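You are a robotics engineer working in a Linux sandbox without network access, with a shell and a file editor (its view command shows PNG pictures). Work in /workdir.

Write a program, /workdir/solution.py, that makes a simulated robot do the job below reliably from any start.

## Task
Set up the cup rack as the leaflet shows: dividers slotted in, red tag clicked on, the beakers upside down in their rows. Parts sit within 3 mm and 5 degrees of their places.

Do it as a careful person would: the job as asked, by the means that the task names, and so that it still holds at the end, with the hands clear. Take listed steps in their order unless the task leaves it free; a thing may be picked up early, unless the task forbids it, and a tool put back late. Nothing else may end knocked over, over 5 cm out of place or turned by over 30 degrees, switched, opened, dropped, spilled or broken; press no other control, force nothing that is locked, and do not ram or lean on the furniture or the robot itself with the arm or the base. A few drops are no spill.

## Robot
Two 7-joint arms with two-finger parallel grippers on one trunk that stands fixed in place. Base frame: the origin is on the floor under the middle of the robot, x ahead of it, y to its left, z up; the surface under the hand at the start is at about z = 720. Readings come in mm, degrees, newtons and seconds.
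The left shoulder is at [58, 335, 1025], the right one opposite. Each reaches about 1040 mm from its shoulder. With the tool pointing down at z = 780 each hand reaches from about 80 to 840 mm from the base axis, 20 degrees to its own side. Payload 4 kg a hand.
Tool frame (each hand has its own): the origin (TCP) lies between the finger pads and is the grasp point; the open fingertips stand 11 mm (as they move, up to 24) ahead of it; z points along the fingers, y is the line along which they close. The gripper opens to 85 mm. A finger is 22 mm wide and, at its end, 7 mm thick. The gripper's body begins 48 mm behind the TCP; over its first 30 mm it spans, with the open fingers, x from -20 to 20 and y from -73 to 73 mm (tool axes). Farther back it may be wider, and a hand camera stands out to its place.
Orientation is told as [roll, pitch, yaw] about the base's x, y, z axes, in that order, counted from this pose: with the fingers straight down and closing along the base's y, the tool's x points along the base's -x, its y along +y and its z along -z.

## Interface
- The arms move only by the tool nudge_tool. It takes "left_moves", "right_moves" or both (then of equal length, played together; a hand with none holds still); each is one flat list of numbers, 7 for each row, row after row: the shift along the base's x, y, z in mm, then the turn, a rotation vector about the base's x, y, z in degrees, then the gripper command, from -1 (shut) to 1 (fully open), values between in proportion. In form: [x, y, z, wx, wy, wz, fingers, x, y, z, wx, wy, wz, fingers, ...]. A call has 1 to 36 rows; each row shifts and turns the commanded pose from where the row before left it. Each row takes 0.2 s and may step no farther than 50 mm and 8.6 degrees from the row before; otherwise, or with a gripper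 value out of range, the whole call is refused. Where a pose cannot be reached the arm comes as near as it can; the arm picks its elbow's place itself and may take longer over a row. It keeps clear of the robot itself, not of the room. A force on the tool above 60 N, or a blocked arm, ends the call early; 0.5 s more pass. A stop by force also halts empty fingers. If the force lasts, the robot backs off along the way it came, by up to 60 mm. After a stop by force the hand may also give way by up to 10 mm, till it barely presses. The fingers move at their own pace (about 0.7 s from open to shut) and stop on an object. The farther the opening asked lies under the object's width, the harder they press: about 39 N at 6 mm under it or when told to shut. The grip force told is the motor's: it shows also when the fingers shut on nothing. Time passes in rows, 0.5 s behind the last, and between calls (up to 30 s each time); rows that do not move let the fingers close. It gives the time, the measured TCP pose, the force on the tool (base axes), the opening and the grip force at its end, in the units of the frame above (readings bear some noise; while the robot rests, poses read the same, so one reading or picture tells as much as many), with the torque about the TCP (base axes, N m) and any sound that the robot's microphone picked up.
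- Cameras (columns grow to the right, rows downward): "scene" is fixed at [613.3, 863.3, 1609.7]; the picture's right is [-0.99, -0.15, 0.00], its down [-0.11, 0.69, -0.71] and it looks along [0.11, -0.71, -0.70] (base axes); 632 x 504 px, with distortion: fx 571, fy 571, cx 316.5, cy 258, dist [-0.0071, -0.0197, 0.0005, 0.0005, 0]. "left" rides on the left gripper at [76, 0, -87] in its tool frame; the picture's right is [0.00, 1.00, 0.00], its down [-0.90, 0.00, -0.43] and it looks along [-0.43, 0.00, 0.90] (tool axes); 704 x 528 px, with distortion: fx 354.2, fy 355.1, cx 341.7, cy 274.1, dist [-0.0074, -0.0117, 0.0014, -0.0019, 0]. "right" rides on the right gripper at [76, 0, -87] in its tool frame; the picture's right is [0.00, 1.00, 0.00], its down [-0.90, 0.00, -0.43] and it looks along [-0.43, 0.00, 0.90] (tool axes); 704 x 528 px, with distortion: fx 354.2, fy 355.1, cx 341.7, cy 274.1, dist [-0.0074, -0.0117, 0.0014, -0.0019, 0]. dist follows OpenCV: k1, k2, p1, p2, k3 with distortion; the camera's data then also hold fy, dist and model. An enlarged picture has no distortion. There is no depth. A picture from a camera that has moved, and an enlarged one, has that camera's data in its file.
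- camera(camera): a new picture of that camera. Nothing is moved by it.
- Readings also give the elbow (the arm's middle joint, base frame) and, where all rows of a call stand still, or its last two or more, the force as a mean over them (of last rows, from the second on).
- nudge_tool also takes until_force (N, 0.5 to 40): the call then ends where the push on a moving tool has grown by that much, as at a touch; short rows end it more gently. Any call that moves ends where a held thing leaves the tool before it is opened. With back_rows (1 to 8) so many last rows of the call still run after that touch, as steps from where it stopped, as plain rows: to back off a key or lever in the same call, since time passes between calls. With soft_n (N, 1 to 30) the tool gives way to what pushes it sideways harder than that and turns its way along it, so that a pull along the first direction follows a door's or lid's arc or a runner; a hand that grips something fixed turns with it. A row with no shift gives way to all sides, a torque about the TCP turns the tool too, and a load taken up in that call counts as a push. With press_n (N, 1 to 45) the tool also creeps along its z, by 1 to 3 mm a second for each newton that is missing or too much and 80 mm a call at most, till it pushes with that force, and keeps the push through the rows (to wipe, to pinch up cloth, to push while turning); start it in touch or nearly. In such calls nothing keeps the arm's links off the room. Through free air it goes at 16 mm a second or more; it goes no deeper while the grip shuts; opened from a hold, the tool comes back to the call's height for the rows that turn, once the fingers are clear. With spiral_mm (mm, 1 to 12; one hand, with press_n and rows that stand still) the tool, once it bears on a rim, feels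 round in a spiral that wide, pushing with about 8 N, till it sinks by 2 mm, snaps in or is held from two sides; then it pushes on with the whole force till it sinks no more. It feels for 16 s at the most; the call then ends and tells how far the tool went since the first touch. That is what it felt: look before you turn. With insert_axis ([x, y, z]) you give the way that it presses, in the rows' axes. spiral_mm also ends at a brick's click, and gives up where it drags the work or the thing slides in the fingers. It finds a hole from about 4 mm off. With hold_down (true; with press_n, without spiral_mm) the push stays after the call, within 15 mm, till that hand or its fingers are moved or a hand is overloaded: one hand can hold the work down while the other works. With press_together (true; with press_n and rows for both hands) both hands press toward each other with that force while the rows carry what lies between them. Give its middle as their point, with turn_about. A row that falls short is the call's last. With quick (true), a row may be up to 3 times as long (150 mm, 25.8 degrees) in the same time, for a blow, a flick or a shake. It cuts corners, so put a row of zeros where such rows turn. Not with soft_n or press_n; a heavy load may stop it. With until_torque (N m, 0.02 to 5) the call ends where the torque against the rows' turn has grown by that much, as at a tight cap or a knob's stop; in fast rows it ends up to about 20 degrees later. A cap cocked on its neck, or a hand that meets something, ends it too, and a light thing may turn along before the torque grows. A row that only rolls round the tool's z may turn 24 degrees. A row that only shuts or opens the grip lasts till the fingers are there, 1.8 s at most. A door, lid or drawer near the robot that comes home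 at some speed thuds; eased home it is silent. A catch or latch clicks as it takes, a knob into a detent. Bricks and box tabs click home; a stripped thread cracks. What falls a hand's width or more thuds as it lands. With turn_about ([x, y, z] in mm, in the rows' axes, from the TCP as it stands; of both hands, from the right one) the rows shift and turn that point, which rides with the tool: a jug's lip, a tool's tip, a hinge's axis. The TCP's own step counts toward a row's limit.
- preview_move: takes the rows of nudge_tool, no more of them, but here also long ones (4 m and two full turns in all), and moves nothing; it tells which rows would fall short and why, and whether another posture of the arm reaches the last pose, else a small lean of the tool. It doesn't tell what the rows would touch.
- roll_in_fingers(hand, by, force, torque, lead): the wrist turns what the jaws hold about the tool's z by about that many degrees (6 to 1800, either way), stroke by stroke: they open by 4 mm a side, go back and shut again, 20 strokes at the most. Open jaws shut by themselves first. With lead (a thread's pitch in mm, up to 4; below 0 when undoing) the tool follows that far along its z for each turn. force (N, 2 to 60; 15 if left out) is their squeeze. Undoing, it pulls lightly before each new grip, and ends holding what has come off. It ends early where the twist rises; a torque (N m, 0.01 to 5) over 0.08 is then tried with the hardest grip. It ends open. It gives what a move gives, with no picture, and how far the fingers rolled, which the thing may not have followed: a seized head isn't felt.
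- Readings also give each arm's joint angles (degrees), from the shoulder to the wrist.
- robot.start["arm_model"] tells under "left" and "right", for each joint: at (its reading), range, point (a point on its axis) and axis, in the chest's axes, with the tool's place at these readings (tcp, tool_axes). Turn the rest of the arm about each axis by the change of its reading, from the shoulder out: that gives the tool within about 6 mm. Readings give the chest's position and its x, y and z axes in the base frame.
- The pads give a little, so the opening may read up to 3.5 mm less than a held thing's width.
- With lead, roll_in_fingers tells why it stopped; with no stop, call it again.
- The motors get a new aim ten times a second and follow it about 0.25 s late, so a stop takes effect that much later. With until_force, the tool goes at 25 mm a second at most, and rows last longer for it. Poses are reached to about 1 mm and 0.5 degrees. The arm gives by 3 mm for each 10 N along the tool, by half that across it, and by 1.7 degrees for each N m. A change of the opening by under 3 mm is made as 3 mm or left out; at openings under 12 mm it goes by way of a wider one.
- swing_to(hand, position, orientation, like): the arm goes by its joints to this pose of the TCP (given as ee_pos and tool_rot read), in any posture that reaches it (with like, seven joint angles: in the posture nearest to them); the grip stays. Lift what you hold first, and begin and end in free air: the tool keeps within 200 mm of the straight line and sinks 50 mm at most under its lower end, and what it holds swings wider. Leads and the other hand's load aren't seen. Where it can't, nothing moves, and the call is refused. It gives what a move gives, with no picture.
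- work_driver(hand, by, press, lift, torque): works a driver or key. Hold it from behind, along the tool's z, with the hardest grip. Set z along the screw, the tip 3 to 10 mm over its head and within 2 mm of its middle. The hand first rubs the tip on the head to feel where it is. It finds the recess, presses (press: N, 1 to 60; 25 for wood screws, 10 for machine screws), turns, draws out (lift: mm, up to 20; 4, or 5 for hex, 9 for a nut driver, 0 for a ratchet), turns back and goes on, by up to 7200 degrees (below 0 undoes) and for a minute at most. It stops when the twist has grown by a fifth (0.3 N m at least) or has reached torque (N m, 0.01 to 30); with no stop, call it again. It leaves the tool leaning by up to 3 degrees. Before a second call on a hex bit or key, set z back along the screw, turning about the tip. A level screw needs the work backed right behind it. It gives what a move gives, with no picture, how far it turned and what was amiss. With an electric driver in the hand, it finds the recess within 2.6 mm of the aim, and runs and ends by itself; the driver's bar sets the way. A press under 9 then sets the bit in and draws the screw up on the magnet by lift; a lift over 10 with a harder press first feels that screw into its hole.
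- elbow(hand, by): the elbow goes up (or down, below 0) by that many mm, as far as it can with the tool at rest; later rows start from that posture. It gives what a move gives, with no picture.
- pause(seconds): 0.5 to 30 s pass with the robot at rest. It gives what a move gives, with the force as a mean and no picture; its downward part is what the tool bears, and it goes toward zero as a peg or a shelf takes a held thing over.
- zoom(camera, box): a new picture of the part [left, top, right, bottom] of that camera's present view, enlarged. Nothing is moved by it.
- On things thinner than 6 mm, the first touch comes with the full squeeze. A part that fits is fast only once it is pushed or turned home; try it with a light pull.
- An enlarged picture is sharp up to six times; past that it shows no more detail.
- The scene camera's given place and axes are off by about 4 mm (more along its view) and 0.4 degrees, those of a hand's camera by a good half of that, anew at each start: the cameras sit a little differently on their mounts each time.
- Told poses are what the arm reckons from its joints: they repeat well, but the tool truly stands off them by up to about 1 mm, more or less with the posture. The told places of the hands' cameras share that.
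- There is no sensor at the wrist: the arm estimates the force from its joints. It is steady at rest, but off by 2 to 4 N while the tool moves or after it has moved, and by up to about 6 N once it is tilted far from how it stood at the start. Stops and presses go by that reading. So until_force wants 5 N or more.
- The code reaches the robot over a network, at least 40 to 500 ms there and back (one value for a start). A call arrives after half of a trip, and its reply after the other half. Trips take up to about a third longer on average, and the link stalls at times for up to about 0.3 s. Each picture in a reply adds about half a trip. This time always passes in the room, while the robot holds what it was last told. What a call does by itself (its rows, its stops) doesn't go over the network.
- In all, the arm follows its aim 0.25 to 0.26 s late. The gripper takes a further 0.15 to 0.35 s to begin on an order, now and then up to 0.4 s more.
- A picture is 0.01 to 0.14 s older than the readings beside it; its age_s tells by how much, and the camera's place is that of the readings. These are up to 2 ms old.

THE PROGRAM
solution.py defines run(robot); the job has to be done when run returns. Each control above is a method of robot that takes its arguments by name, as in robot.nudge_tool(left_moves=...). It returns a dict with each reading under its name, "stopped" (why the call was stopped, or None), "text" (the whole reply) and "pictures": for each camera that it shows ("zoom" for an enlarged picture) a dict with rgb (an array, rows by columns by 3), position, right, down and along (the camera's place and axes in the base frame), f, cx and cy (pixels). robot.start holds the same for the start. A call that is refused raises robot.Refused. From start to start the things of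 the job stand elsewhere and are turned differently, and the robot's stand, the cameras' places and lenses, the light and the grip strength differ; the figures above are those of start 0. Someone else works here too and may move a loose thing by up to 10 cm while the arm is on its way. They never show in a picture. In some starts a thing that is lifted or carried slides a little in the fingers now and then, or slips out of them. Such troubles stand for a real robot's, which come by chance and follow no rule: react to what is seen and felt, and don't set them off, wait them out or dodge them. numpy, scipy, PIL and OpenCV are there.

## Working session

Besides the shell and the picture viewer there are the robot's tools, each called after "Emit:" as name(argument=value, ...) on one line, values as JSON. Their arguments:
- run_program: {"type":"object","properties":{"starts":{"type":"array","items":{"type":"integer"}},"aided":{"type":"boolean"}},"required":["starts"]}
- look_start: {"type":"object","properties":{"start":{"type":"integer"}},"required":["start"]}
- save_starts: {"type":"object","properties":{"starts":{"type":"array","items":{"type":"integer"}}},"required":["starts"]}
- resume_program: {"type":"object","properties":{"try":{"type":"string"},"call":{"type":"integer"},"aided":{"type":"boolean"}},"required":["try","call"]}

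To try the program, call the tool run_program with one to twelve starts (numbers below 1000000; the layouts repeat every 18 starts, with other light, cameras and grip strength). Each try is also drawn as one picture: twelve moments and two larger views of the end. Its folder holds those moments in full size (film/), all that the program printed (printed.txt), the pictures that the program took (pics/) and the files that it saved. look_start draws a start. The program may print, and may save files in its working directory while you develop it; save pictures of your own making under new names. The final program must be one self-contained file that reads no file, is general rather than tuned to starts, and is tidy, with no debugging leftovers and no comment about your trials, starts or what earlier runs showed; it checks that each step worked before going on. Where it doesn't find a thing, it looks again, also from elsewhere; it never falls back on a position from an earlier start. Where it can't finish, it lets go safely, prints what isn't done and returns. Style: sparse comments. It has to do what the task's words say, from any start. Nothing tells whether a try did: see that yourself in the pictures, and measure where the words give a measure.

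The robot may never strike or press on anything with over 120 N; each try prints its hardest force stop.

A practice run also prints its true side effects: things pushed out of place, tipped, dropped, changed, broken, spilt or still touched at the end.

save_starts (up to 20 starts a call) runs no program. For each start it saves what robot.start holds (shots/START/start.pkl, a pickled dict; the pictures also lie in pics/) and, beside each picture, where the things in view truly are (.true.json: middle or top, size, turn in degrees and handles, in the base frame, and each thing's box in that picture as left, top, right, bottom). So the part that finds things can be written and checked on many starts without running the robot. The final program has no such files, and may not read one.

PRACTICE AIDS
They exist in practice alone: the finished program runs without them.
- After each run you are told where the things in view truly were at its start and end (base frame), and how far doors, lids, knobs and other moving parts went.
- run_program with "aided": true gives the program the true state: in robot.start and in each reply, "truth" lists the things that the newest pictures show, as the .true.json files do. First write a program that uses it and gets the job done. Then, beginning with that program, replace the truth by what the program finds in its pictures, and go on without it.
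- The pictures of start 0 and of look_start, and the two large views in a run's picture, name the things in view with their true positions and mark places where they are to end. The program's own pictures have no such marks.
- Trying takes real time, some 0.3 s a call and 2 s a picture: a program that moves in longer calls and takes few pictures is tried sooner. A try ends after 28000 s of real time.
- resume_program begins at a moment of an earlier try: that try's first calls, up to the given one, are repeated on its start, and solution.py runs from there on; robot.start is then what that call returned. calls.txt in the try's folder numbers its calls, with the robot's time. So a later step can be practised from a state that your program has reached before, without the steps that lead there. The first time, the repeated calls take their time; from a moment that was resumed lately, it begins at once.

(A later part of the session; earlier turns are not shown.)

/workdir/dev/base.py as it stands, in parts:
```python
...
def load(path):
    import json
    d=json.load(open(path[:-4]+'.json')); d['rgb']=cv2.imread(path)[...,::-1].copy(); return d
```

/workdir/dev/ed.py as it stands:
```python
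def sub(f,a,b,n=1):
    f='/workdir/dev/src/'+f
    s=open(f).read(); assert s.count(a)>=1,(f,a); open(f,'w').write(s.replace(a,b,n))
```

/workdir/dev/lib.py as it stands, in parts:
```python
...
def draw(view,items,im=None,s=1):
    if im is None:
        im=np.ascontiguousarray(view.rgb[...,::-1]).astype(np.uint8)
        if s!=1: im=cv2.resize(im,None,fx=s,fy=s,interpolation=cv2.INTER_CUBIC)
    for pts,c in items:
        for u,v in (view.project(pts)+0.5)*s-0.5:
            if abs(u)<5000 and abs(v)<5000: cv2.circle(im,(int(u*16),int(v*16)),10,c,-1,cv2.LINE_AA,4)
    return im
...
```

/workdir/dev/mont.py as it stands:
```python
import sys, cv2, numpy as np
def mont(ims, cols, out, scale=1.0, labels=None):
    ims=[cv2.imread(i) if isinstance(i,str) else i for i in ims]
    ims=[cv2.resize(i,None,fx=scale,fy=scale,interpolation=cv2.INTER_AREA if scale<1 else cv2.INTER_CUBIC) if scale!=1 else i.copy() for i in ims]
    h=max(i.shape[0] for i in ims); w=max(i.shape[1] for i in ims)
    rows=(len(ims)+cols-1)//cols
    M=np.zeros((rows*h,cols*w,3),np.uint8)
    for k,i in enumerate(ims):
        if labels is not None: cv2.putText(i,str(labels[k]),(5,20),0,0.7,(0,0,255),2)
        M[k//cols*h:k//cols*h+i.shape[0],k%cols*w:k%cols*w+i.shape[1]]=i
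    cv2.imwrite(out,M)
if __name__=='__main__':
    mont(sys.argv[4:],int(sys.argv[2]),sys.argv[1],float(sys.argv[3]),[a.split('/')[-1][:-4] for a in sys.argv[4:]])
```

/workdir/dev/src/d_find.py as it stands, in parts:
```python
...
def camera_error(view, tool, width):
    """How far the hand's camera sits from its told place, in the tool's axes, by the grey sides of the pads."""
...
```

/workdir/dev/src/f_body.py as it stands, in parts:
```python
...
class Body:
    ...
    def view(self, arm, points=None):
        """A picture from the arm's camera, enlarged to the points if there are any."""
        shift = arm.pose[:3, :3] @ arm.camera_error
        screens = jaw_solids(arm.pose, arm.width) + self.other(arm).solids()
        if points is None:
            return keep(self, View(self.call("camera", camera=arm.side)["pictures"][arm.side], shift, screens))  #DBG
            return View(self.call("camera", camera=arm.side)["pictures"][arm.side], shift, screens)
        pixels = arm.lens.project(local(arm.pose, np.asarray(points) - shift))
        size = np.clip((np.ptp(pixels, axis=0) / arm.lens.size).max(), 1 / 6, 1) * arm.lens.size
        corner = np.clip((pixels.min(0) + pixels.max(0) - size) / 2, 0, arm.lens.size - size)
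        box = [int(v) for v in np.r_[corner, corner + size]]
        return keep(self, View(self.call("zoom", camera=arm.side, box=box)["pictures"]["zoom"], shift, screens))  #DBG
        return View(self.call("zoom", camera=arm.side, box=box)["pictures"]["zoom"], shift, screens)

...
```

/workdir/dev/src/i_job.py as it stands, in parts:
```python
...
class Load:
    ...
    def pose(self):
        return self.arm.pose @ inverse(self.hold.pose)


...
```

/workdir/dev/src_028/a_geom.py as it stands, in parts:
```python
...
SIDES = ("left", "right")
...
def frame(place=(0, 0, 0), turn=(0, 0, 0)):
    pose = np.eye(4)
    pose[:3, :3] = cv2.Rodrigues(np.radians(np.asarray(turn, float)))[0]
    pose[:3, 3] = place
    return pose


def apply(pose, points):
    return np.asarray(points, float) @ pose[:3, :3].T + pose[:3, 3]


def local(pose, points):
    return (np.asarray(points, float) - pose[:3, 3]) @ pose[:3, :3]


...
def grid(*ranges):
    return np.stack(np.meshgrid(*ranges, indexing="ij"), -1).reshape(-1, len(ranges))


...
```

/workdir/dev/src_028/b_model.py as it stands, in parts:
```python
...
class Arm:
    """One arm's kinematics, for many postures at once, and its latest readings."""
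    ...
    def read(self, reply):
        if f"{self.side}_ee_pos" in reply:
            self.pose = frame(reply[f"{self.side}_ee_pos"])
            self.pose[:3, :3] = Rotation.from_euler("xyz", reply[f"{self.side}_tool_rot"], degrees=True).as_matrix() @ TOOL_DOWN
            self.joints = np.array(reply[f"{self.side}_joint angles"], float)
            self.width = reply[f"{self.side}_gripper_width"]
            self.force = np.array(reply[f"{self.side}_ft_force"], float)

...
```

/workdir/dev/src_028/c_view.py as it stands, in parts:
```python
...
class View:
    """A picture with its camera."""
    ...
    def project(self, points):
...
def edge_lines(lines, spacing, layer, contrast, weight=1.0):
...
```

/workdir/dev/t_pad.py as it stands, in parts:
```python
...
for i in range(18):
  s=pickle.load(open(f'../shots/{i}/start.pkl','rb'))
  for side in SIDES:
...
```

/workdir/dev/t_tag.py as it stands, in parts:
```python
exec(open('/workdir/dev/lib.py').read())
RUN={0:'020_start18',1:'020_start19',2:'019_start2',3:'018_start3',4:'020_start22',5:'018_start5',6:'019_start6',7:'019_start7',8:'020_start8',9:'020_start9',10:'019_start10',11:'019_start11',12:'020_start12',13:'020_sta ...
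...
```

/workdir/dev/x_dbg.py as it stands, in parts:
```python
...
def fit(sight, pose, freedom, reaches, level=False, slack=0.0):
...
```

View /tmp/m.png

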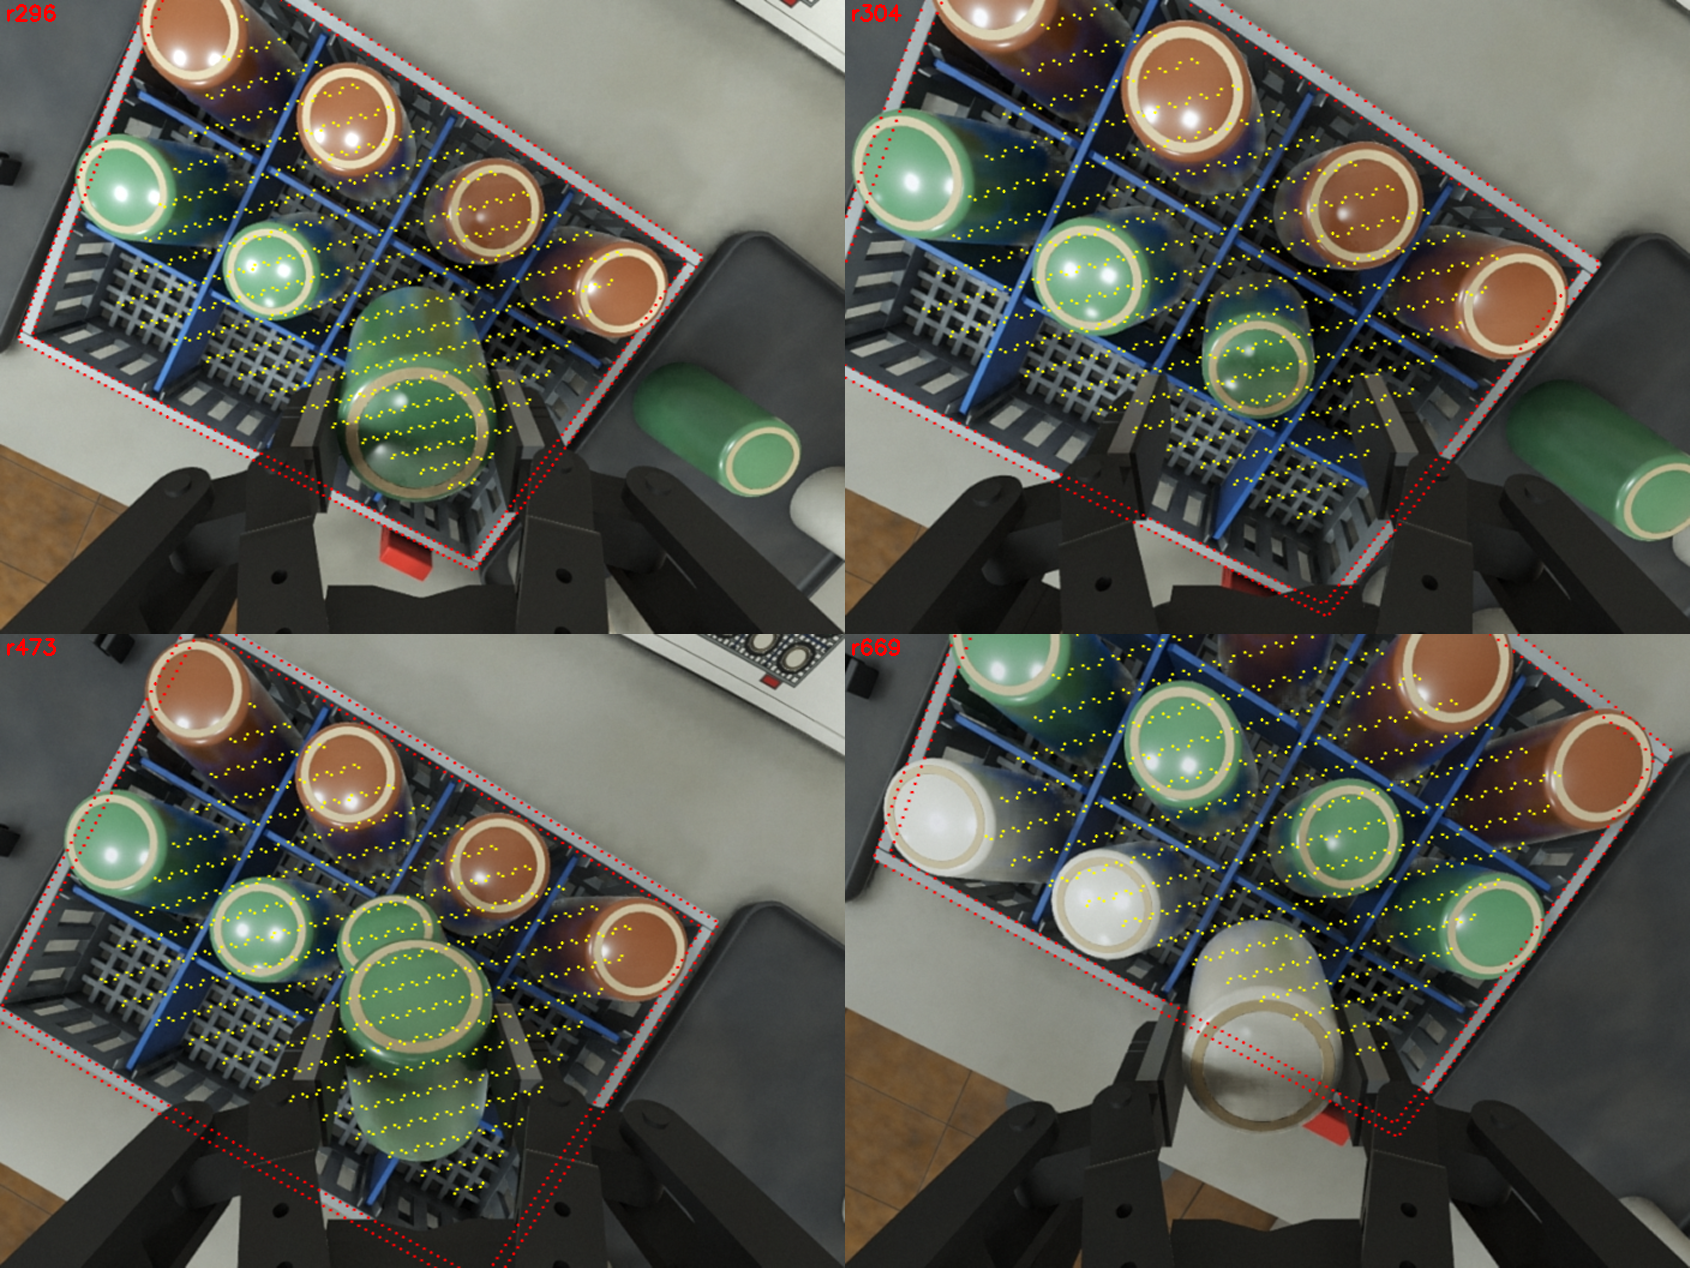

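```bash
cd /workdir && grep -h "camera error" runs/029_*/log.txt; grep "rack \[" runs/029_start102/log.txt | awk '{print $2,$3,$4,$NF}' | head -70 | column -c 200
```

```text
  camera error left [-0.4 -3.5 -3.2] [-0.4 -3.5 -3.2]
  camera error right [ 2.6 -0.8 -0.2] [ 2.6 -0.8 -0.2]
  camera error left [ 0.2  1.3 -0.4] [ 0.2  1.3 -0.4]
  camera error right [-1.9 -1.1  0.8] [-1.9 -1.1  0.8]
  camera error left [ 3.   2.5 -2.9] [ 3.   2.5 -2.9]
  camera error right None [0. 0. 0.]
  camera error left [ 2.1 -0.1 -3. ] [ 2.1 -0.1 -3. ]
  camera error right [ 0.2  0.9 -0.4] [ 0.2  0.9 -0.4]
  camera error left [1.9 0.  0.8] [1.9 0.  0.8]
  camera error right [ 4.4  2.5 -0.3] [ 4.4  2.5 -0.3]
  camera error left [-1.3  2.   3.2] [-1.3  2.   3.2]
  camera error right [ 1.2 -2.6 -0.5] [ 1.2 -2.6 -0.5]
  camera error left [2.  0.6 0.3] [2.  0.6 0.3]
  camera error right [-0.6  0.2 -5.3] [-0.6  0.2 -5.3]
  camera error left [ 2.5  0.6 -1.7] [ 2.5  0.6 -1.7]
  camera error right [-0.1 -0.9 -2.8] [-0.1 -0.9 -2.8]
  camera error left [ 0.3 -0.9 -0.7] [ 0.3 -0.9 -0.7]
  camera error right [-3.8 -0.9  4.2] [-3.8 -0.9  4.2]bash: column: command not found
```

```bash
cd /workdir && grep "rack \[" runs/029_start102/log.txt | awk '{printf "%s%s%s %s | ", $2,$3,$4,$NF}' | cut -c1-2500; echo; ls runs/029_start102/pics | head -5; ls shots 2>/dev/null | tr '\n' ' '
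```

```text
[725.22,-16.55,718.54] 0.07] | [724.78,-16.47,718.73] 0.66 | [729.39,-19.54,712.91] 0.75 | [725.42,-16.58,719.81] 0.69 | [729.73,-19.53,712.86] 0.80 | [724.88,-15.92,718.5] 0.76 | [729.08,-19.59,712.88] 0.88 | [725.02,-16.15,718.8] 0.74 | [729.11,-19.71,712.75] 0.90 | [724.31,-16.35,719.77] 0.68 | [728.16,-15.36,712.05] 0.78 | [725.85,-17.78,718.78] 0.72 | [728.96,-15.08,711.32] 0.80 | [725.08,-16.72,719.31] 0.74 | [728.65,-15.81,711.57] 0.75 | [725.68,-16.96,720.03] 0.74 | [728.54,-15.71,711.86] 0.76 | [725.3,-16.8,718.79] 0.75 | [728.69,-15.94,711.48] 0.72 | [725.29,-16.75,719.2] 0.78 | [728.88,-15.5,711.3] 0.82 | [726.0,-16.6,718.67] 0.84 | [724.71,-16.67,719.42] 0.81 | [727.34,-17.44,714.96] 0.92 | [725.37,-17.11,718.49] 0.83 | [727.79,-16.46,713.84] 0.92 | [728.68,-16.24,711.59] 0.64 | [728.71,-16.2,712.26] 0.79 | [728.41,-17.18,711.8] 0.90 | [728.4,-17.16,711.72] 0.85 | [727.25,-18.51,714.33] 0.60 | [727.72,-17.23,711.86] 0.84 | [726.45,-17.77,711.32] 0.85 | [726.73,-17.83,711.67] 0.87 | [728.06,-16.26,711.26] 0.88 | [728.35,-16.4,710.26] 0.91 | [728.35,-16.71,710.88] 0.90 | [728.37,-16.43,710.68] 0.91 | [727.88,-16.8,711.19] 0.93 | [727.93,-16.86,711.37] 0.88 | [726.44,-17.77,711.55] 0.93 | [716.4,-6.53,713.89] 0.42 | [727.33,-17.46,711.26] 0.87 | [725.23,-22.03,717.64] 0.52 | [725.2,-21.71,717.05] 0.51 | [725.42,-17.4,718.68] 0.71 | [728.31,-15.97,710.7] 0.91 | [725.46,-17.44,718.65] 0.69 | [728.41,-6.14,710.66] 0.64 | [725.4,-17.23,718.68] 0.60 | [727.25,-17.51,710.64] 0.83 | [723.43,-24.84,721.53] 0.45 | [727.38,-17.1,711.28] 0.86 | [724.95,-16.67,719.32] 0.88 | [730.8,-15.15,715.4] 0.97 | [724.78,-16.82,719.04] 0.84 | [724.83,-16.73,719.48] 0.79 | [724.98,-16.7,719.33] 0.84 | [724.01,-16.77,720.26] 0.84 | [730.07,-18.3,714.97] 0.77 | [724.89,-16.66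,719.0] 0.90 | [730.59,-18.37,714.55] 0.82 | [724.68,-16.64,718.87] 0.86 | [725.14,-17.01,718.55] 0.90 | [724.57,-16.84,719.88] 0.80 | [726.7,-17.65,711.88] 0.86 | [727.19,-17.95,711.69] 0.83 | [726.65,-17.76,711.17] 0.91 | [726.35,-17.78,711.4] 0.85 | [729.05,-14.18,716.77] 0.42 | [727.07,-17.07,711.09] 0.91 | [728.9,-14.15,717.32] 0.45 | [727.13,-17.45,710.84] 0.89 | [728.8,-14.06,716.64] 0.44 | [727.33,-17.43,710.88] 0.90 | [729.01,-14.21,716.64] 0.44 | [727.35,-17.48,711.03] 0.91 | [728.89,-13.93,717.0] 0.44 | [727.2,-17.38,710.96] 0.92 | [728.92,-13.61,716.85] 0.45 | [727.39,-17.19,711.08] 0.93 | [727.52,-17.61,711.23] 0.85 | [724.81,-16.67,719.42] 0.75 | [728.02,-18.51,715.75] 0.87 | [725.06,-16.

000_left.json
000_left.png
000_right.json
000_right.png
000_scene.json
0 1 10 11 12 13 14 15 16 17 2 3 4 5 6 7 8 9 
```

Emit:
save_starts(starts=[102,200,201,202,203,204,205,206,207,208,209,210,211,212,213,214,215,216,217,218])

```text
shots/102: start.pkl, 
shots/200: start.pkl, pics/000_scene.true.json, pics/000_right.true.json, pics/000_left.true.json
shots/201: start.pkl, 
shots/202: start.pkl, 
shots/203: start.pkl, 
shots/204: start.pkl, 
shots/205: start.pkl, 
shots/206: start.pkl, pics/000_scene.true.json, pics/000_right.true.json, pics/000_left.true.json
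shots/207: start.pkl, pics/000_scene.true.json, pics/000_right.true.json, pics/000_left.true.json
shots/208: start.pkl, pics/000_scene.true.json, pics/000_right.true.json, pics/000_left.true.json
shots/209: start.pkl, pics/000_scene.true.json, pics/000_right.true.json, pics/000_left.true.json
shots/210: start.pkl, 
shots/211: start.pkl, 
shots/212: start.pkl, pics/000_scene.true.json, pics/000_right.true.json, pics/000_left.true.json
shots/213: start.pkl, 
shots/214: start.pkl, 
shots/215: start.pkl, pics/000_scene.true.json, pics/000_right.true.json, pics/000_left.true.json
shots/216: start.pkl, 
shots/217: start.pkl, 
shots/218: start.pkl, pics/000_scene.true.json, pics/000_right.true.json, pics/000_left.true.json
```

Emit:
save_starts(starts=[219,220,221,222,223,224,225,226,227,228,229,230,231,232,233,234,235,236,237,238])

```text
shots/219: start.pkl, 
shots/220: start.pkl, 
shots/221: start.pkl, 
shots/222: start.pkl, 
shots/223: start.pkl, 
shots/224: start.pkl, pics/000_scene.true.json, pics/000_right.true.json, pics/000_left.true.json
shots/225: start.pkl, pics/000_scene.true.json, pics/000_right.true.json, pics/000_left.true.json
shots/226: start.pkl, pics/000_scene.true.json, pics/000_right.true.json, pics/000_left.true.json
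shots/227: start.pkl, pics/000_scene.true.json, pics/000_right.true.json, pics/000_left.true.json
shots/228: start.pkl, 
shots/229: start.pkl, 
shots/230: start.pkl, pics/000_scene.true.json, pics/000_right.true.json, pics/000_left.true.json
shots/231: start.pkl, 
shots/232: start.pkl, 
shots/233: start.pkl, pics/000_scene.true.json, pics/000_right.true.json, pics/000_left.true.json
shots/234: start.pkl, 
shots/235: start.pkl, 
shots/236: start.pkl, pics/000_scene.true.json, pics/000_right.true.json, pics/000_left.true.json
shots/237: start.pkl, 
shots/238: start.pkl, 
```

```bash
cd /workdir && cat > /tmp/c1.py <<'E'
exec(open('/workdir/dev/lib.py').read())
def pad_edges(width):
    lines = []
    for k in (-1, 1):
        inner, outer = k * (width / 2 + 1.4), k * (width / 2 + 6.7)
        lines += [((11, inner, -22), (11, inner, 4), -k * Y), ((11, outer, -22), (11, outer, -2), k * Y),
                  ((11, inner + k, -26.3), (11, outer - k, -26.3), -Z)]
    return edge_lines(lines, 1, "log", 1.5)
fs=[]
for d in sorted(glob.glob('shots/*'),key=lambda s:int(s.split('/')[1])):
    st=pickle.load(open(d+'/start.pkl','rb'))
    out=[]
    for side in SIDES:
        a=Arm(side,st); v=View(st['pictures'][side]); e=pad_edges(a.width)
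        seen,share=fit(lambda _: [(v,e)],a.pose,(4,4,4,0,0,0),(6,4,2,1,0.6))
        fits=[fit(lambda _: [(v,e)],a.pose@frame(s),(4,4,4,0,0,0),(3,2,1,0.6)) for s in grid((-5,0,5),(-5,0,5),(-5,0,5))]
        s2,sh2=max(fits,key=lambda f:f[1])
        e1,e2=-local(a.pose,seen[:3,3]),-local(a.pose,s2[:3,3])
        flag='*' if np.linalg.norm(e1-e2)>1 or share<0.6 else ' '
        out.append(f'{flag}{e1} {share:.2f} | {e2} {sh2:.2f}')
        if flag=='*':
            im=draw(v,[(apply(seen,e.points),(0,0,255)),(apply(s2,e.points),(0,255,0))],s=2)[500:]
            f=f'/tmp/c_{d[6:]}{side}.png'; cv2.imwrite(f,im); fs.append(f)
    print(d[6:],*out,sep='\t')
os.system('python3 dev/mont.py /tmp/m.png 2 0.65 '+' '.join(fs[:10]))
E
python3 /tmp/c1.py
```

```text
0	 [-0.7 -1.  -3.8] 0.97 | [-0.7 -1.  -4.3] 0.98	 [-0.4  0.7  2.9] 0.99 | [-0.4  0.7  2.9] 0.99
1	 [ 1.3 -1.7 -1.4] 1.00 | [ 1.3 -1.7 -1.4] 1.00	 [-0.1  2.4  3.3] 1.00 | [-0.1  2.4  3.3] 1.00
2	 [ 1.  -2.7  0.4] 1.00 | [ 1.  -2.7  0.4] 1.00	 [ 0.  -1.3 -1.8] 1.00 | [ 0.  -1.3 -1.8] 1.00
3	 [-2.3 -0.3  1.8] 1.00 | [-2.3 -0.3  1.8] 1.00	 [-1.3  3.   0.6] 1.00 | [-1.3  3.   0.6] 1.00
4	 [-0.7 -0.5  0.3] 1.00 | [-0.7 -0.5  0.4] 1.00	 [-2.   0.2  2.6] 0.99 | [-2.   0.2  2.8] 1.00
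5	 [ 1.2  2.4 -2.3] 0.98 | [ 1.2  2.4 -2.6] 1.00	 [ 3.   2.1 -4.2] 1.00 | [ 3.   2.1 -4.2] 1.00
6	*[ 1.5  2.4 -2.4] 0.96 | [ 1.5  2.4 -4. ] 1.00	 [ 1.4 -1.5 -1.1] 1.00 | [ 1.4 -1.5 -1.1] 1.00
7	 [-0.  -1.3 -1.5] 0.99 | [-0.  -1.3 -1.5] 0.99	 [ 1.9 -2.  -0.4] 1.00 | [ 1.9 -2.  -0.4] 1.00
8	 [-0.2  0.8  3.9] 1.00 | [-0.2  0.8  4.2] 1.00	 [-0.2 -3.5 -0.5] 0.97 | [-0.2 -3.5 -0.5] 0.97
9	 [-0.7 -0.9  0.2] 1.00 | [-0.7 -0.9  0.2] 1.00	 [-1.2  0.9 -1.7] 1.00 | [-1.2  0.9 -1.7] 1.00
10	 [1.8 0.  0.5] 1.00 | [1.8 0.  0.4] 1.00	 [-1.3 -2.7  0.5] 1.00 | [-1.3 -2.7  0.5] 1.00
11	 [ 2.1 -0.  -1.5] 1.00 | [ 2.1 -0.  -1.6] 1.00	*[ 0.8 -1.4 -0.8] 0.98 | [ 0.8 -1.4 -2.7] 0.99
12	 [ 3.3  1.1 -3. ] 1.00 | [ 3.3  1.1 -3. ] 1.00	 [ 0.8  0.8 -2.4] 1.00 | [ 0.8  0.8 -2.4] 1.00
13	 [ 0.   1.3 -1.8] 1.00 | [ 0.   1.3 -1.8] 1.00	 [ 1.5  3.  -0.1] 1.00 | [ 1.5  3.  -0.1] 1.00
14	 [-0.7  2.  -2.2] 1.00 | [-0.7  2.  -2.3] 1.00	 [ 1.8  0.  -0.1] 1.00 | [ 1.8  0.  -0.1] 1.00
15	 [-3.6  0.1 -0.8] 1.00 | [-3.6  0.1 -0.8] 1.00	 [-3.4  1.8 -3.2] 1.00 | [-3.4  1.8 -3.2] 1.00
16	*[ 1.5 -0.7  0.5] 0.98 | [ 1.5 -0.7 -1.1] 0.99	 [-0.6  0.6  2.1] 1.00 | [-0.6  0.6  2.1] 1.00
17	 [-3.6  0.2  3.2] 1.00 | [-3.6  0.2  3.2] 1.00	 [-4.   2.1  5.3] 1.00 | [-4.   2.1  5.3] 1.00
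102	 [ 3.   2.5 -2.9] 1.00 | [ 3.   2.5 -3. ] 1.00	*[-2.6  1.5  0.9] 0.50 | [ 3.5 -2.7 -5.7] 0.98
200	 [ 0.8 -0.5 -2.6] 1.00 | [ 0.8 -0.5 -2.6] 1.00	*[ 2.8  0.4 -4.2] 0.97 | [ 2.8  0.4 -5.8] 0.99
201	 [ 0.9  0.6 -2.6] 1.00 | [ 0.9  0.6 -2.6] 1.00	 [-1.4  1.6 -0.9] 0.99 | [-1.4  1.6 -1. ] 0.99
202	*[ 3.4  1.7 -5.2] 1.00 | [ 3.4  1.7 -3.6] 0.97	*[ 3.2 -1.2  0.1] 0.98 | [ 3.2 -1.2 -1.9] 1.00
203	 [-2.   0.6  3.8] 1.00 | [-2.   0.6  3.8] 1.00	 [-3.7  1.1  0.2] 1.00 | [-3.7  1.1  0.2] 1.00
204	 [ 2.1  2.  -2.3] 1.00 | [ 2.1  2.  -2.3] 1.00	 [0.7 0.2 0.7] 1.00 | [0.7 0.2 0.7] 1.00
205	 [ 0.6  0.9 -0.3] 1.00 | [ 0.6  0.9 -0.2] 1.00	 [ 1.6  1.6 -1. ] 1.00 | [ 1.6  1.6 -1. ] 1.00
206	 [-0.6  2.4 -1. ] 1.00 | [-0.6  2.4 -1.2] 0.99	*[ 0.9 -0.7 -0.6] 0.96 | [ 0.9 -0.7 -4.4] 1.00
207	 [-3.8  0.2  2.7] 1.00 | [-3.8  0.2  2.7] 1.00	 [-1.6  2.6 -0.3] 1.00 | [-1.6  2.6 -0.3] 1.00
208	 [ 0.8  0.4 -2.5] 1.00 | [ 0.8  0.4 -2.6] 1.00	 [ 0.9  2.  -0.2] 1.00 | [ 0.9  2.  -0.2] 1.00
209	 [-1.6 -2.3  0.9] 1.00 | [-1.6 -2.3  0.9] 1.00	 [ 1.8 -0.9 -0.9] 0.99 | [ 1.8 -0.9 -0.9] 0.99
210	 [-0.6  1.   2.8] 1.00 | [-0.6  1.   2.8] 1.00	*[ 1.  -1.   0.4] 0.99 | [ 1.  -1.  -1.5] 1.00
211	 [-4.   0.5  4.3] 0.99 | [-4.   0.5  4.2] 1.00	 [-0.1  1.   3.6] 1.00 | [-0.1  1.   3.7] 1.00
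212	 [ 2.5  0.9 -3.2] 1.00 | [ 2.5  0.9 -3.2] 1.00	*[-2.2 -0.7 -0.2] 0.97 | [-2.2 -0.7  1.6] 0.98
213	 [-0.4 -1.6  3.7] 1.00 | [-0.4 -1.6  3.7] 1.00	 [-1.7 -1.5  4.9] 1.00 | [-1.7 -1.5  4.9] 1.00
214	 [-1.8 -2.1  5.8] 0.99 | [-1.8 -2.1  6. ] 1.00	 [-0.7  0.9 -0.8] 1.00 | [-0.7  0.9 -0.8] 1.00
215	 [ 2.4  1.1 -2.7] 1.00 | [ 2.4  1.1 -2.7] 1.00	 [-1.9  0.2  0.2] 0.98 | [-1.9  0.2  0.2] 0.98
216	 [ 2.2 -0.4 -0.6] 1.00 | [ 2.2 -0.4 -0.7] 1.00	 [ 1.7 -0.   0.6] 0.99 | [ 1.7 -0.   0.6] 0.99
217	 [ 2.9  0.6 -1.9] 1.00 | [ 2.9  0.6 -1.9] 1.00	 [-0.   1.2 -1.6] 1.00 | [-0.   1.2 -1.6] 1.00
218	 [-3.  -1.6 -0.6] 1.00 | [-3.  -1.6 -0.6] 1.00	 [-1.9 -1.6  2.9] 1.00 | [-1.9 -1.6  2.9] 1.00
219	*[ 3.2 -1.9  0.8] 0.96 | [ 3.2 -1.9 -2.2] 1.00	 [-1.2 -2.6  1.5] 0.97 | [-1.2 -2.6  1.5] 0.97
220	*[-1.7  1.5  3.3] 0.99 | [-1.7  1.5  1.2] 1.00	 [-3.8  0.7  3.1] 0.98 | [-3.8  0.7  3.1] 0.98
221	 [-0.1  1.7  0.2] 1.00 | [-0.1  1.7  0.2] 1.00	 [-0.3  0.8  5.4] 0.98 | [-0.3  0.8  5.4] 0.98
222	 [-0.6 -3.   0.9] 1.00 | [-0.6 -3.   0.9] 1.00	 [-1.  -1.7 -1.1] 0.98 | [-1.  -1.7 -1.1] 0.98
223	 [-1.3 -1.   0.2] 1.00 | [-1.3 -1.   0.2] 1.00	 [-1.6  1.2  2.3] 0.97 | [-1.6  1.2  2.3] 1.00
224	 [-3.9  0.7 -3.1] 1.00 | [-3.9  0.7 -3.1] 1.00	*[-0.1  1.6  0. ] 0.85 | [-0.1  1.6  6.6] 1.00
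225	 [-0.7 -1.4  0.5] 1.00 | [-0.7 -1.4  0.5] 1.00	 [-1.7 -2.8  0.6] 0.98 | [-1.7 -2.8  0.6] 0.98
226	 [ 0.3 -0.6 -0. ] 1.00 | [ 0.3 -0.6 -0. ] 1.00	 [-3.5  0.9  4.6] 0.97 | [-3.5  0.9  4.6] 0.97
227	 [-3.2 -2.2 -2. ] 1.00 | [-3.2 -2.2 -2. ] 1.00	 [-0.8  1.   5.8] 1.00 | [-0.8  1.   5.8] 1.00
228	 [-1.1  1.   2.3] 0.97 | [-1.1  1.   2.3] 0.97	 [-0.1 -0.9  0.5] 0.99 | [-0.1 -0.9  0.5] 0.99
229	 [-3.4  0.4  2.2] 1.00 | [-3.4  0.4  2.2] 1.00	 [-1.3  0.2 -2.3] 1.00 | [-1.3  0.2 -2.3] 1.00
230	 [-3.1  1.9  3.6] 0.97 | [-3.1  1.9  4.1] 0.97	*[-0.3  2.2  1.7] 0.96 | [-0.3  2.2  5.1] 0.96
231	 [ 0.6 -2.1  3.5] 0.97 | [ 0.6 -2.1  3.5] 0.97	 [ 0.8  0.1 -2. ] 1.00 | [ 0.8  0.1 -2. ] 1.00
232	 [ 1.4 -1.4 -2.7] 1.00 | [ 1.4 -1.4 -2.7] 1.00	 [-0.2  1.8 -3.1] 0.98 | [-0.2  1.8 -3.1] 0.98
233	 [1.  0.3 0.2] 1.00 | [1.  0.3 0.2] 1.00	 [-1.  -0.6  0.9] 0.99 | [-1.  -0.6  0.9] 0.99
234	*[-2.9  1.6  4.1] 0.99 | [-2.9  1.6  2.6] 1.00	*[-2.4  2.4  1.8] 0.99 | [-2.3  2.3  5.2] 0.95
235	 [-0.3 -0.6  0.3] 1.00 | [-0.3 -0.6  0.3] 1.00	 [-2.5 -0.1  3. ] 0.97 | [-2.5 -0.1  3. ] 0.97
236	 [-1.4  0.5 -0.4] 1.00 | [-1.4  0.5 -0.4] 1.00	 [-1.2 -1.1 -1. ] 1.00 | [-1.2 -1.1 -1. ] 1.00
237	 [0.6 0.1 1.4] 1.00 | [0.6 0.1 1.4] 1.00	 [0.7 2.1 0.8] 0.98 | [0.7 2.1 0.8] 0.99
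238	 [-2.1  1.6  1.9] 1.00 | [-2.1  1.6  1.9] 1.00	 [ 0.4  2.  -2.6] 1.00 | [ 0.4  2.  -2.6] 1.00
```

```bash
cd /workdir && python3 - <<'E'
import cv2,numpy as np
ims=[]
for n in ['102right','224right','206right','230right','234right','219left','202left','202right']:
    im=cv2.imread(f'/tmp/c_{n}.png')
    im=cv2.resize(im[100:400,220:520],None,fx=1.5,fy=1.5); cv2.putText(im,n,(5,25),0,0.8,(0,255,255),2); ims.append(im)
cv2.imwrite('/tmp/m.png',np.vstack([np.hstack(ims[:4]),np.hstack(ims[4:])]))
E
```

```text
(no output)
```

View /tmp/m.png

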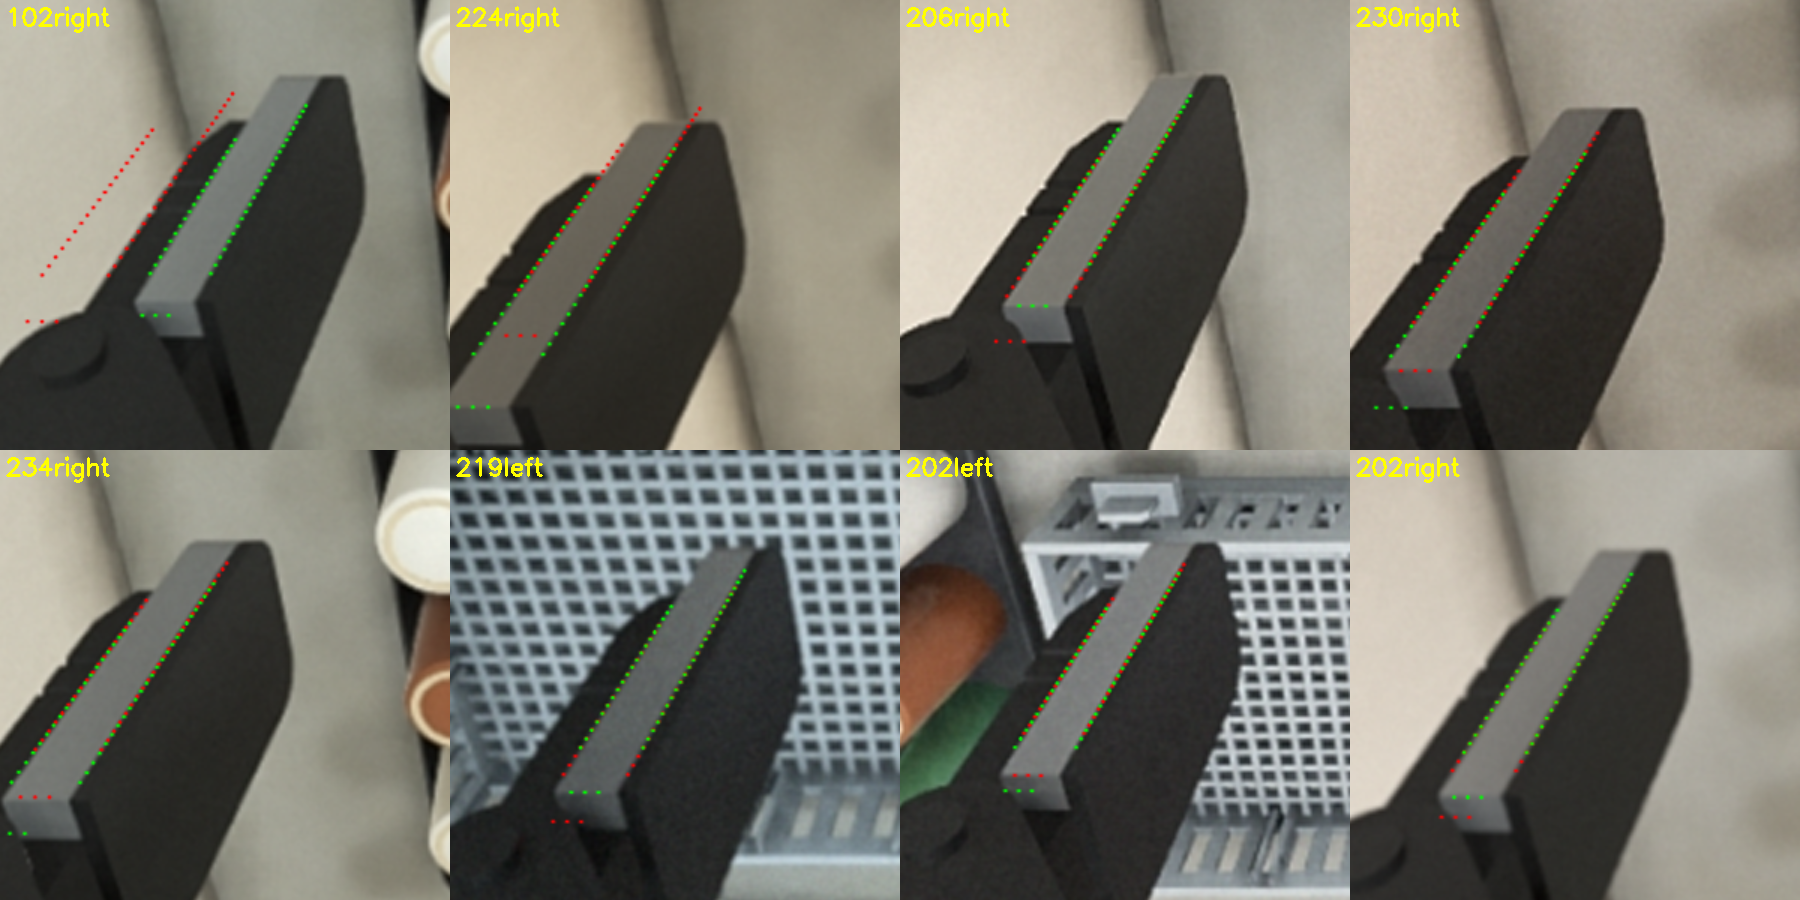

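```bash
cd /workdir && cat > /tmp/c2.py <<'E'
exec(open('/tmp/c1.py').read().split('fs=[]')[0])
P=[];T=[];Z_=[]
for d in sorted(glob.glob('shots/*'),key=lambda s:int(s.split('/')[1])):
    st=pickle.load(open(d+'/start.pkl','rb'))
    for side in SIDES:
        a=Arm(side,st); v=View(st['pictures'][side]); e=pad_edges(a.width); w=a.width
        seen,share=fit(lambda _: [(v,e)],a.pose,(4,4,4,0,0,0),(6,4,2,1,0.6))
        if share<0.995: continue
        for k in (-1,1):
            xs=np.arange(11,0,-0.1)
            p=np.mean([v.read('log',v.project(apply(seen,np.c_[xs,0*xs+k*(w/2+y),0*xs-26.3]))) for y in (2.5,3.5,4.5)],0)
            zs=np.arange(3,18,0.1)
            t=np.mean([v.read('log',v.project(apply(seen,np.c_[0*zs+11,0*zs+k*(w/2+y),zs]))) for y in (-0.5,0,0.5)],0)
            P.append(xs[np.argmin(np.gradient(p)[10:])+10]); T.append(zs[np.argmax(np.gradient(t))])
print(np.percentile(P,[5,25,50,75,95]).round(2).tolist(),np.percentile(T,[5,25,50,75,95]).round(2).tolist(),len(P))
E
python3 /tmp/c2.py
```

```text
[6.7, 6.9, 7.0, 7.13, 7.3] [6.9, 7.2, 7.4, 7.7, 14.2] 148
```

```bash
cd /workdir && python3 - <<'E'
exec(open('dev/ed.py').read())
sub('d_find.py','''    lines = []
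    for k in (-1, 1):
        inner, outer = k * (width / 2 + 1.4), k * (width / 2 + 6.7)
        lines += [((11, inner, -22), (11, inner, 4), -k * Y), ((11, outer, -22), (11, outer, -2), k * Y),
                  ((11, inner + k, -26.3), (11, outer - k, -26.3), -Z)]
    edges = edge_lines(lines, 1, "log", 1.5)
    seen, share = fit(lambda _: [(view, edges)], tool, (4, 4, 4, 0, 0, 0), (6, 4, 2, 1, 0.6))
    return -local(tool, seen[:3, 3]) if share > 0.5 else None
''','''    sides, ends = [], []
    for k in (-1, 1):
        inner, outer = k * (width / 2 + 1.4), k * (width / 2 + 6.7)
        sides += [((11, inner, -22), (11, inner, 4), -k * Y), ((11, outer, -22), (11, outer, -2), k * Y)]
        ends += [((x, inner + 0.6 * k, -26.3), (x, outer - 2 * k, -26.3), -X) for x in (7, 11)]
    edges = [(view, edge_lines(lines, spacing, "log", 1.5)) for lines, spacing in ((sides, 1), (ends, 0.3))]
    fits = [fit(lambda _: edges, tool @ frame(shift), (4, 4, 4, 0, 0, 0), (2.5, 1.5, 1, 0.5))
            for shift in grid((-4, 0, 4), (-3, 0, 3), range(-6, 7, 3))]
    seen, share = max(fits, key=lambda f: f[1])
    log("  pads", share, -local(tool, seen[:3, 3]))  #DBG
    return -local(tool, seen[:3, 3]) if share > 0.65 else None
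''')
E
cat > /tmp/c3.py <<'E'
exec(open('/tmp/c1.py').read().split('fs=[]')[0])
out=[]
def log(*a): out.append(a)
for d in sorted(glob.glob('shots/*'),key=lambda s:int(s.split('/')[1])):
    st=pickle.load(open(d+'/start.pkl','rb'))
    for side in SIDES:
        a=Arm(side,st); v=View(st['pictures'][side]); e=pad_edges(a.width); w=a.width
        seen,share=fit(lambda _: [(v,e)],a.pose,(4,4,4,0,0,0),(6,4,2,1,0.6))
        e1=-local(a.pose,seen[:3,3]); t=time.time(); e2=camera_error(v,a.pose,w)
        if out[-1][1]<0.9 or np.linalg.norm(e1-out[-1][2])>0.7: print(d,side,e1,round(share,2),out[-1][2],round(out[-1][1],2),round(time.time()-t,1))
E
python3 /tmp/c3.py
```

```text
shots/6 left [ 1.5  2.4 -2.4] 0.96 [ 1.5  2.4 -4. ] 1.0 0.5
shots/8 left [-0.2  0.8  3.9] 1.0 [-0.2  0.8  3.8] 0.88 0.5
shots/8 right [-0.2 -3.5 -0.5] 0.97 [-0.2 -3.5  0.2] 0.86 0.5
shots/9 left [-0.7 -0.9  0.2] 1.0 [-0.7 -0.9  0.6] 0.86 0.5
shots/11 right [ 0.8 -1.4 -0.8] 0.98 [ 0.8 -1.4 -2.8] 0.97 0.5
shots/16 left [ 1.5 -0.7  0.5] 0.98 [ 1.5 -0.7 -1.1] 0.96 0.5
shots/102 right [-2.6  1.5  0.9] 0.5 [ 3.5 -2.7 -7.2] 1.0 0.5
shots/200 right [ 2.8  0.4 -4.2] 0.97 [ 2.8  0.4 -5.8] 0.95 0.5
shots/202 right [ 3.2 -1.2  0.1] 0.98 [ 3.2 -1.2 -2. ] 1.0 0.5
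shots/206 right [ 0.9 -0.7 -0.6] 0.96 [ 0.9 -0.7 -4.4] 1.0 0.5
shots/210 right [ 1.  -1.   0.4] 0.99 [ 1.  -1.  -1.5] 1.0 0.5
shots/212 right [-2.2 -0.7 -0.2] 0.97 [-2.2 -0.7 -0.2] 0.86 0.5
shots/219 left [ 3.2 -1.9  0.8] 0.96 [ 3.2 -1.9 -2.2] 0.98 0.5
shots/219 right [-1.2 -2.6  1.5] 0.97 [-1.2 -2.6  0.8] 0.89 0.5
shots/220 left [-1.7  1.5  3.3] 0.99 [-1.7  1.5  1.1] 0.95 0.5
shots/222 left [-0.6 -3.   0.9] 1.0 [-0.6 -3.   1.1] 0.89 0.5
shots/224 right [-0.1  1.6  0. ] 0.85 [-0.1  1.6  6.6] 1.0 0.5
shots/225 right [-1.7 -2.8  0.6] 0.98 [-1.7 -2.8 -0.8] 0.93 0.5
shots/228 left [-1.1  1.   2.3] 0.97 [-1.1  1.   2.8] 0.85 0.5
shots/229 right [-1.3  0.2 -2.3] 1.0 [-1.3  0.2 -2.3] 0.88 0.4
shots/230 left [-3.1  1.9  3.6] 0.97 [-3.1  1.9  3.6] 0.88 0.4
shots/230 right [-0.3  2.2  1.7] 0.96 [-0.3  2.2  2.2] 0.85 0.5
shots/231 left [ 0.6 -2.1  3.5] 0.97 [ 0.6 -2.1  4.1] 0.86 0.4
shots/232 right [-0.2  1.8 -3.1] 0.98 [-0.2  1.8 -3.1] 0.9 0.4
shots/234 left [-2.9  1.6  4.1] 0.99 [-2.9  1.6  2.5] 1.0 0.4
shots/234 right [-2.4  2.4  1.8] 0.99 [-2.4  2.4  1.8] 0.89 0.4
shots/235 right [-2.5 -0.1  3. ] 0.97 [-2.5 -0.1  3.8] 0.86 0.4
shots/237 right [0.7 2.1 0.8] 0.98 [ 0.7  2.1 -1. ] 0.88 0.4
```

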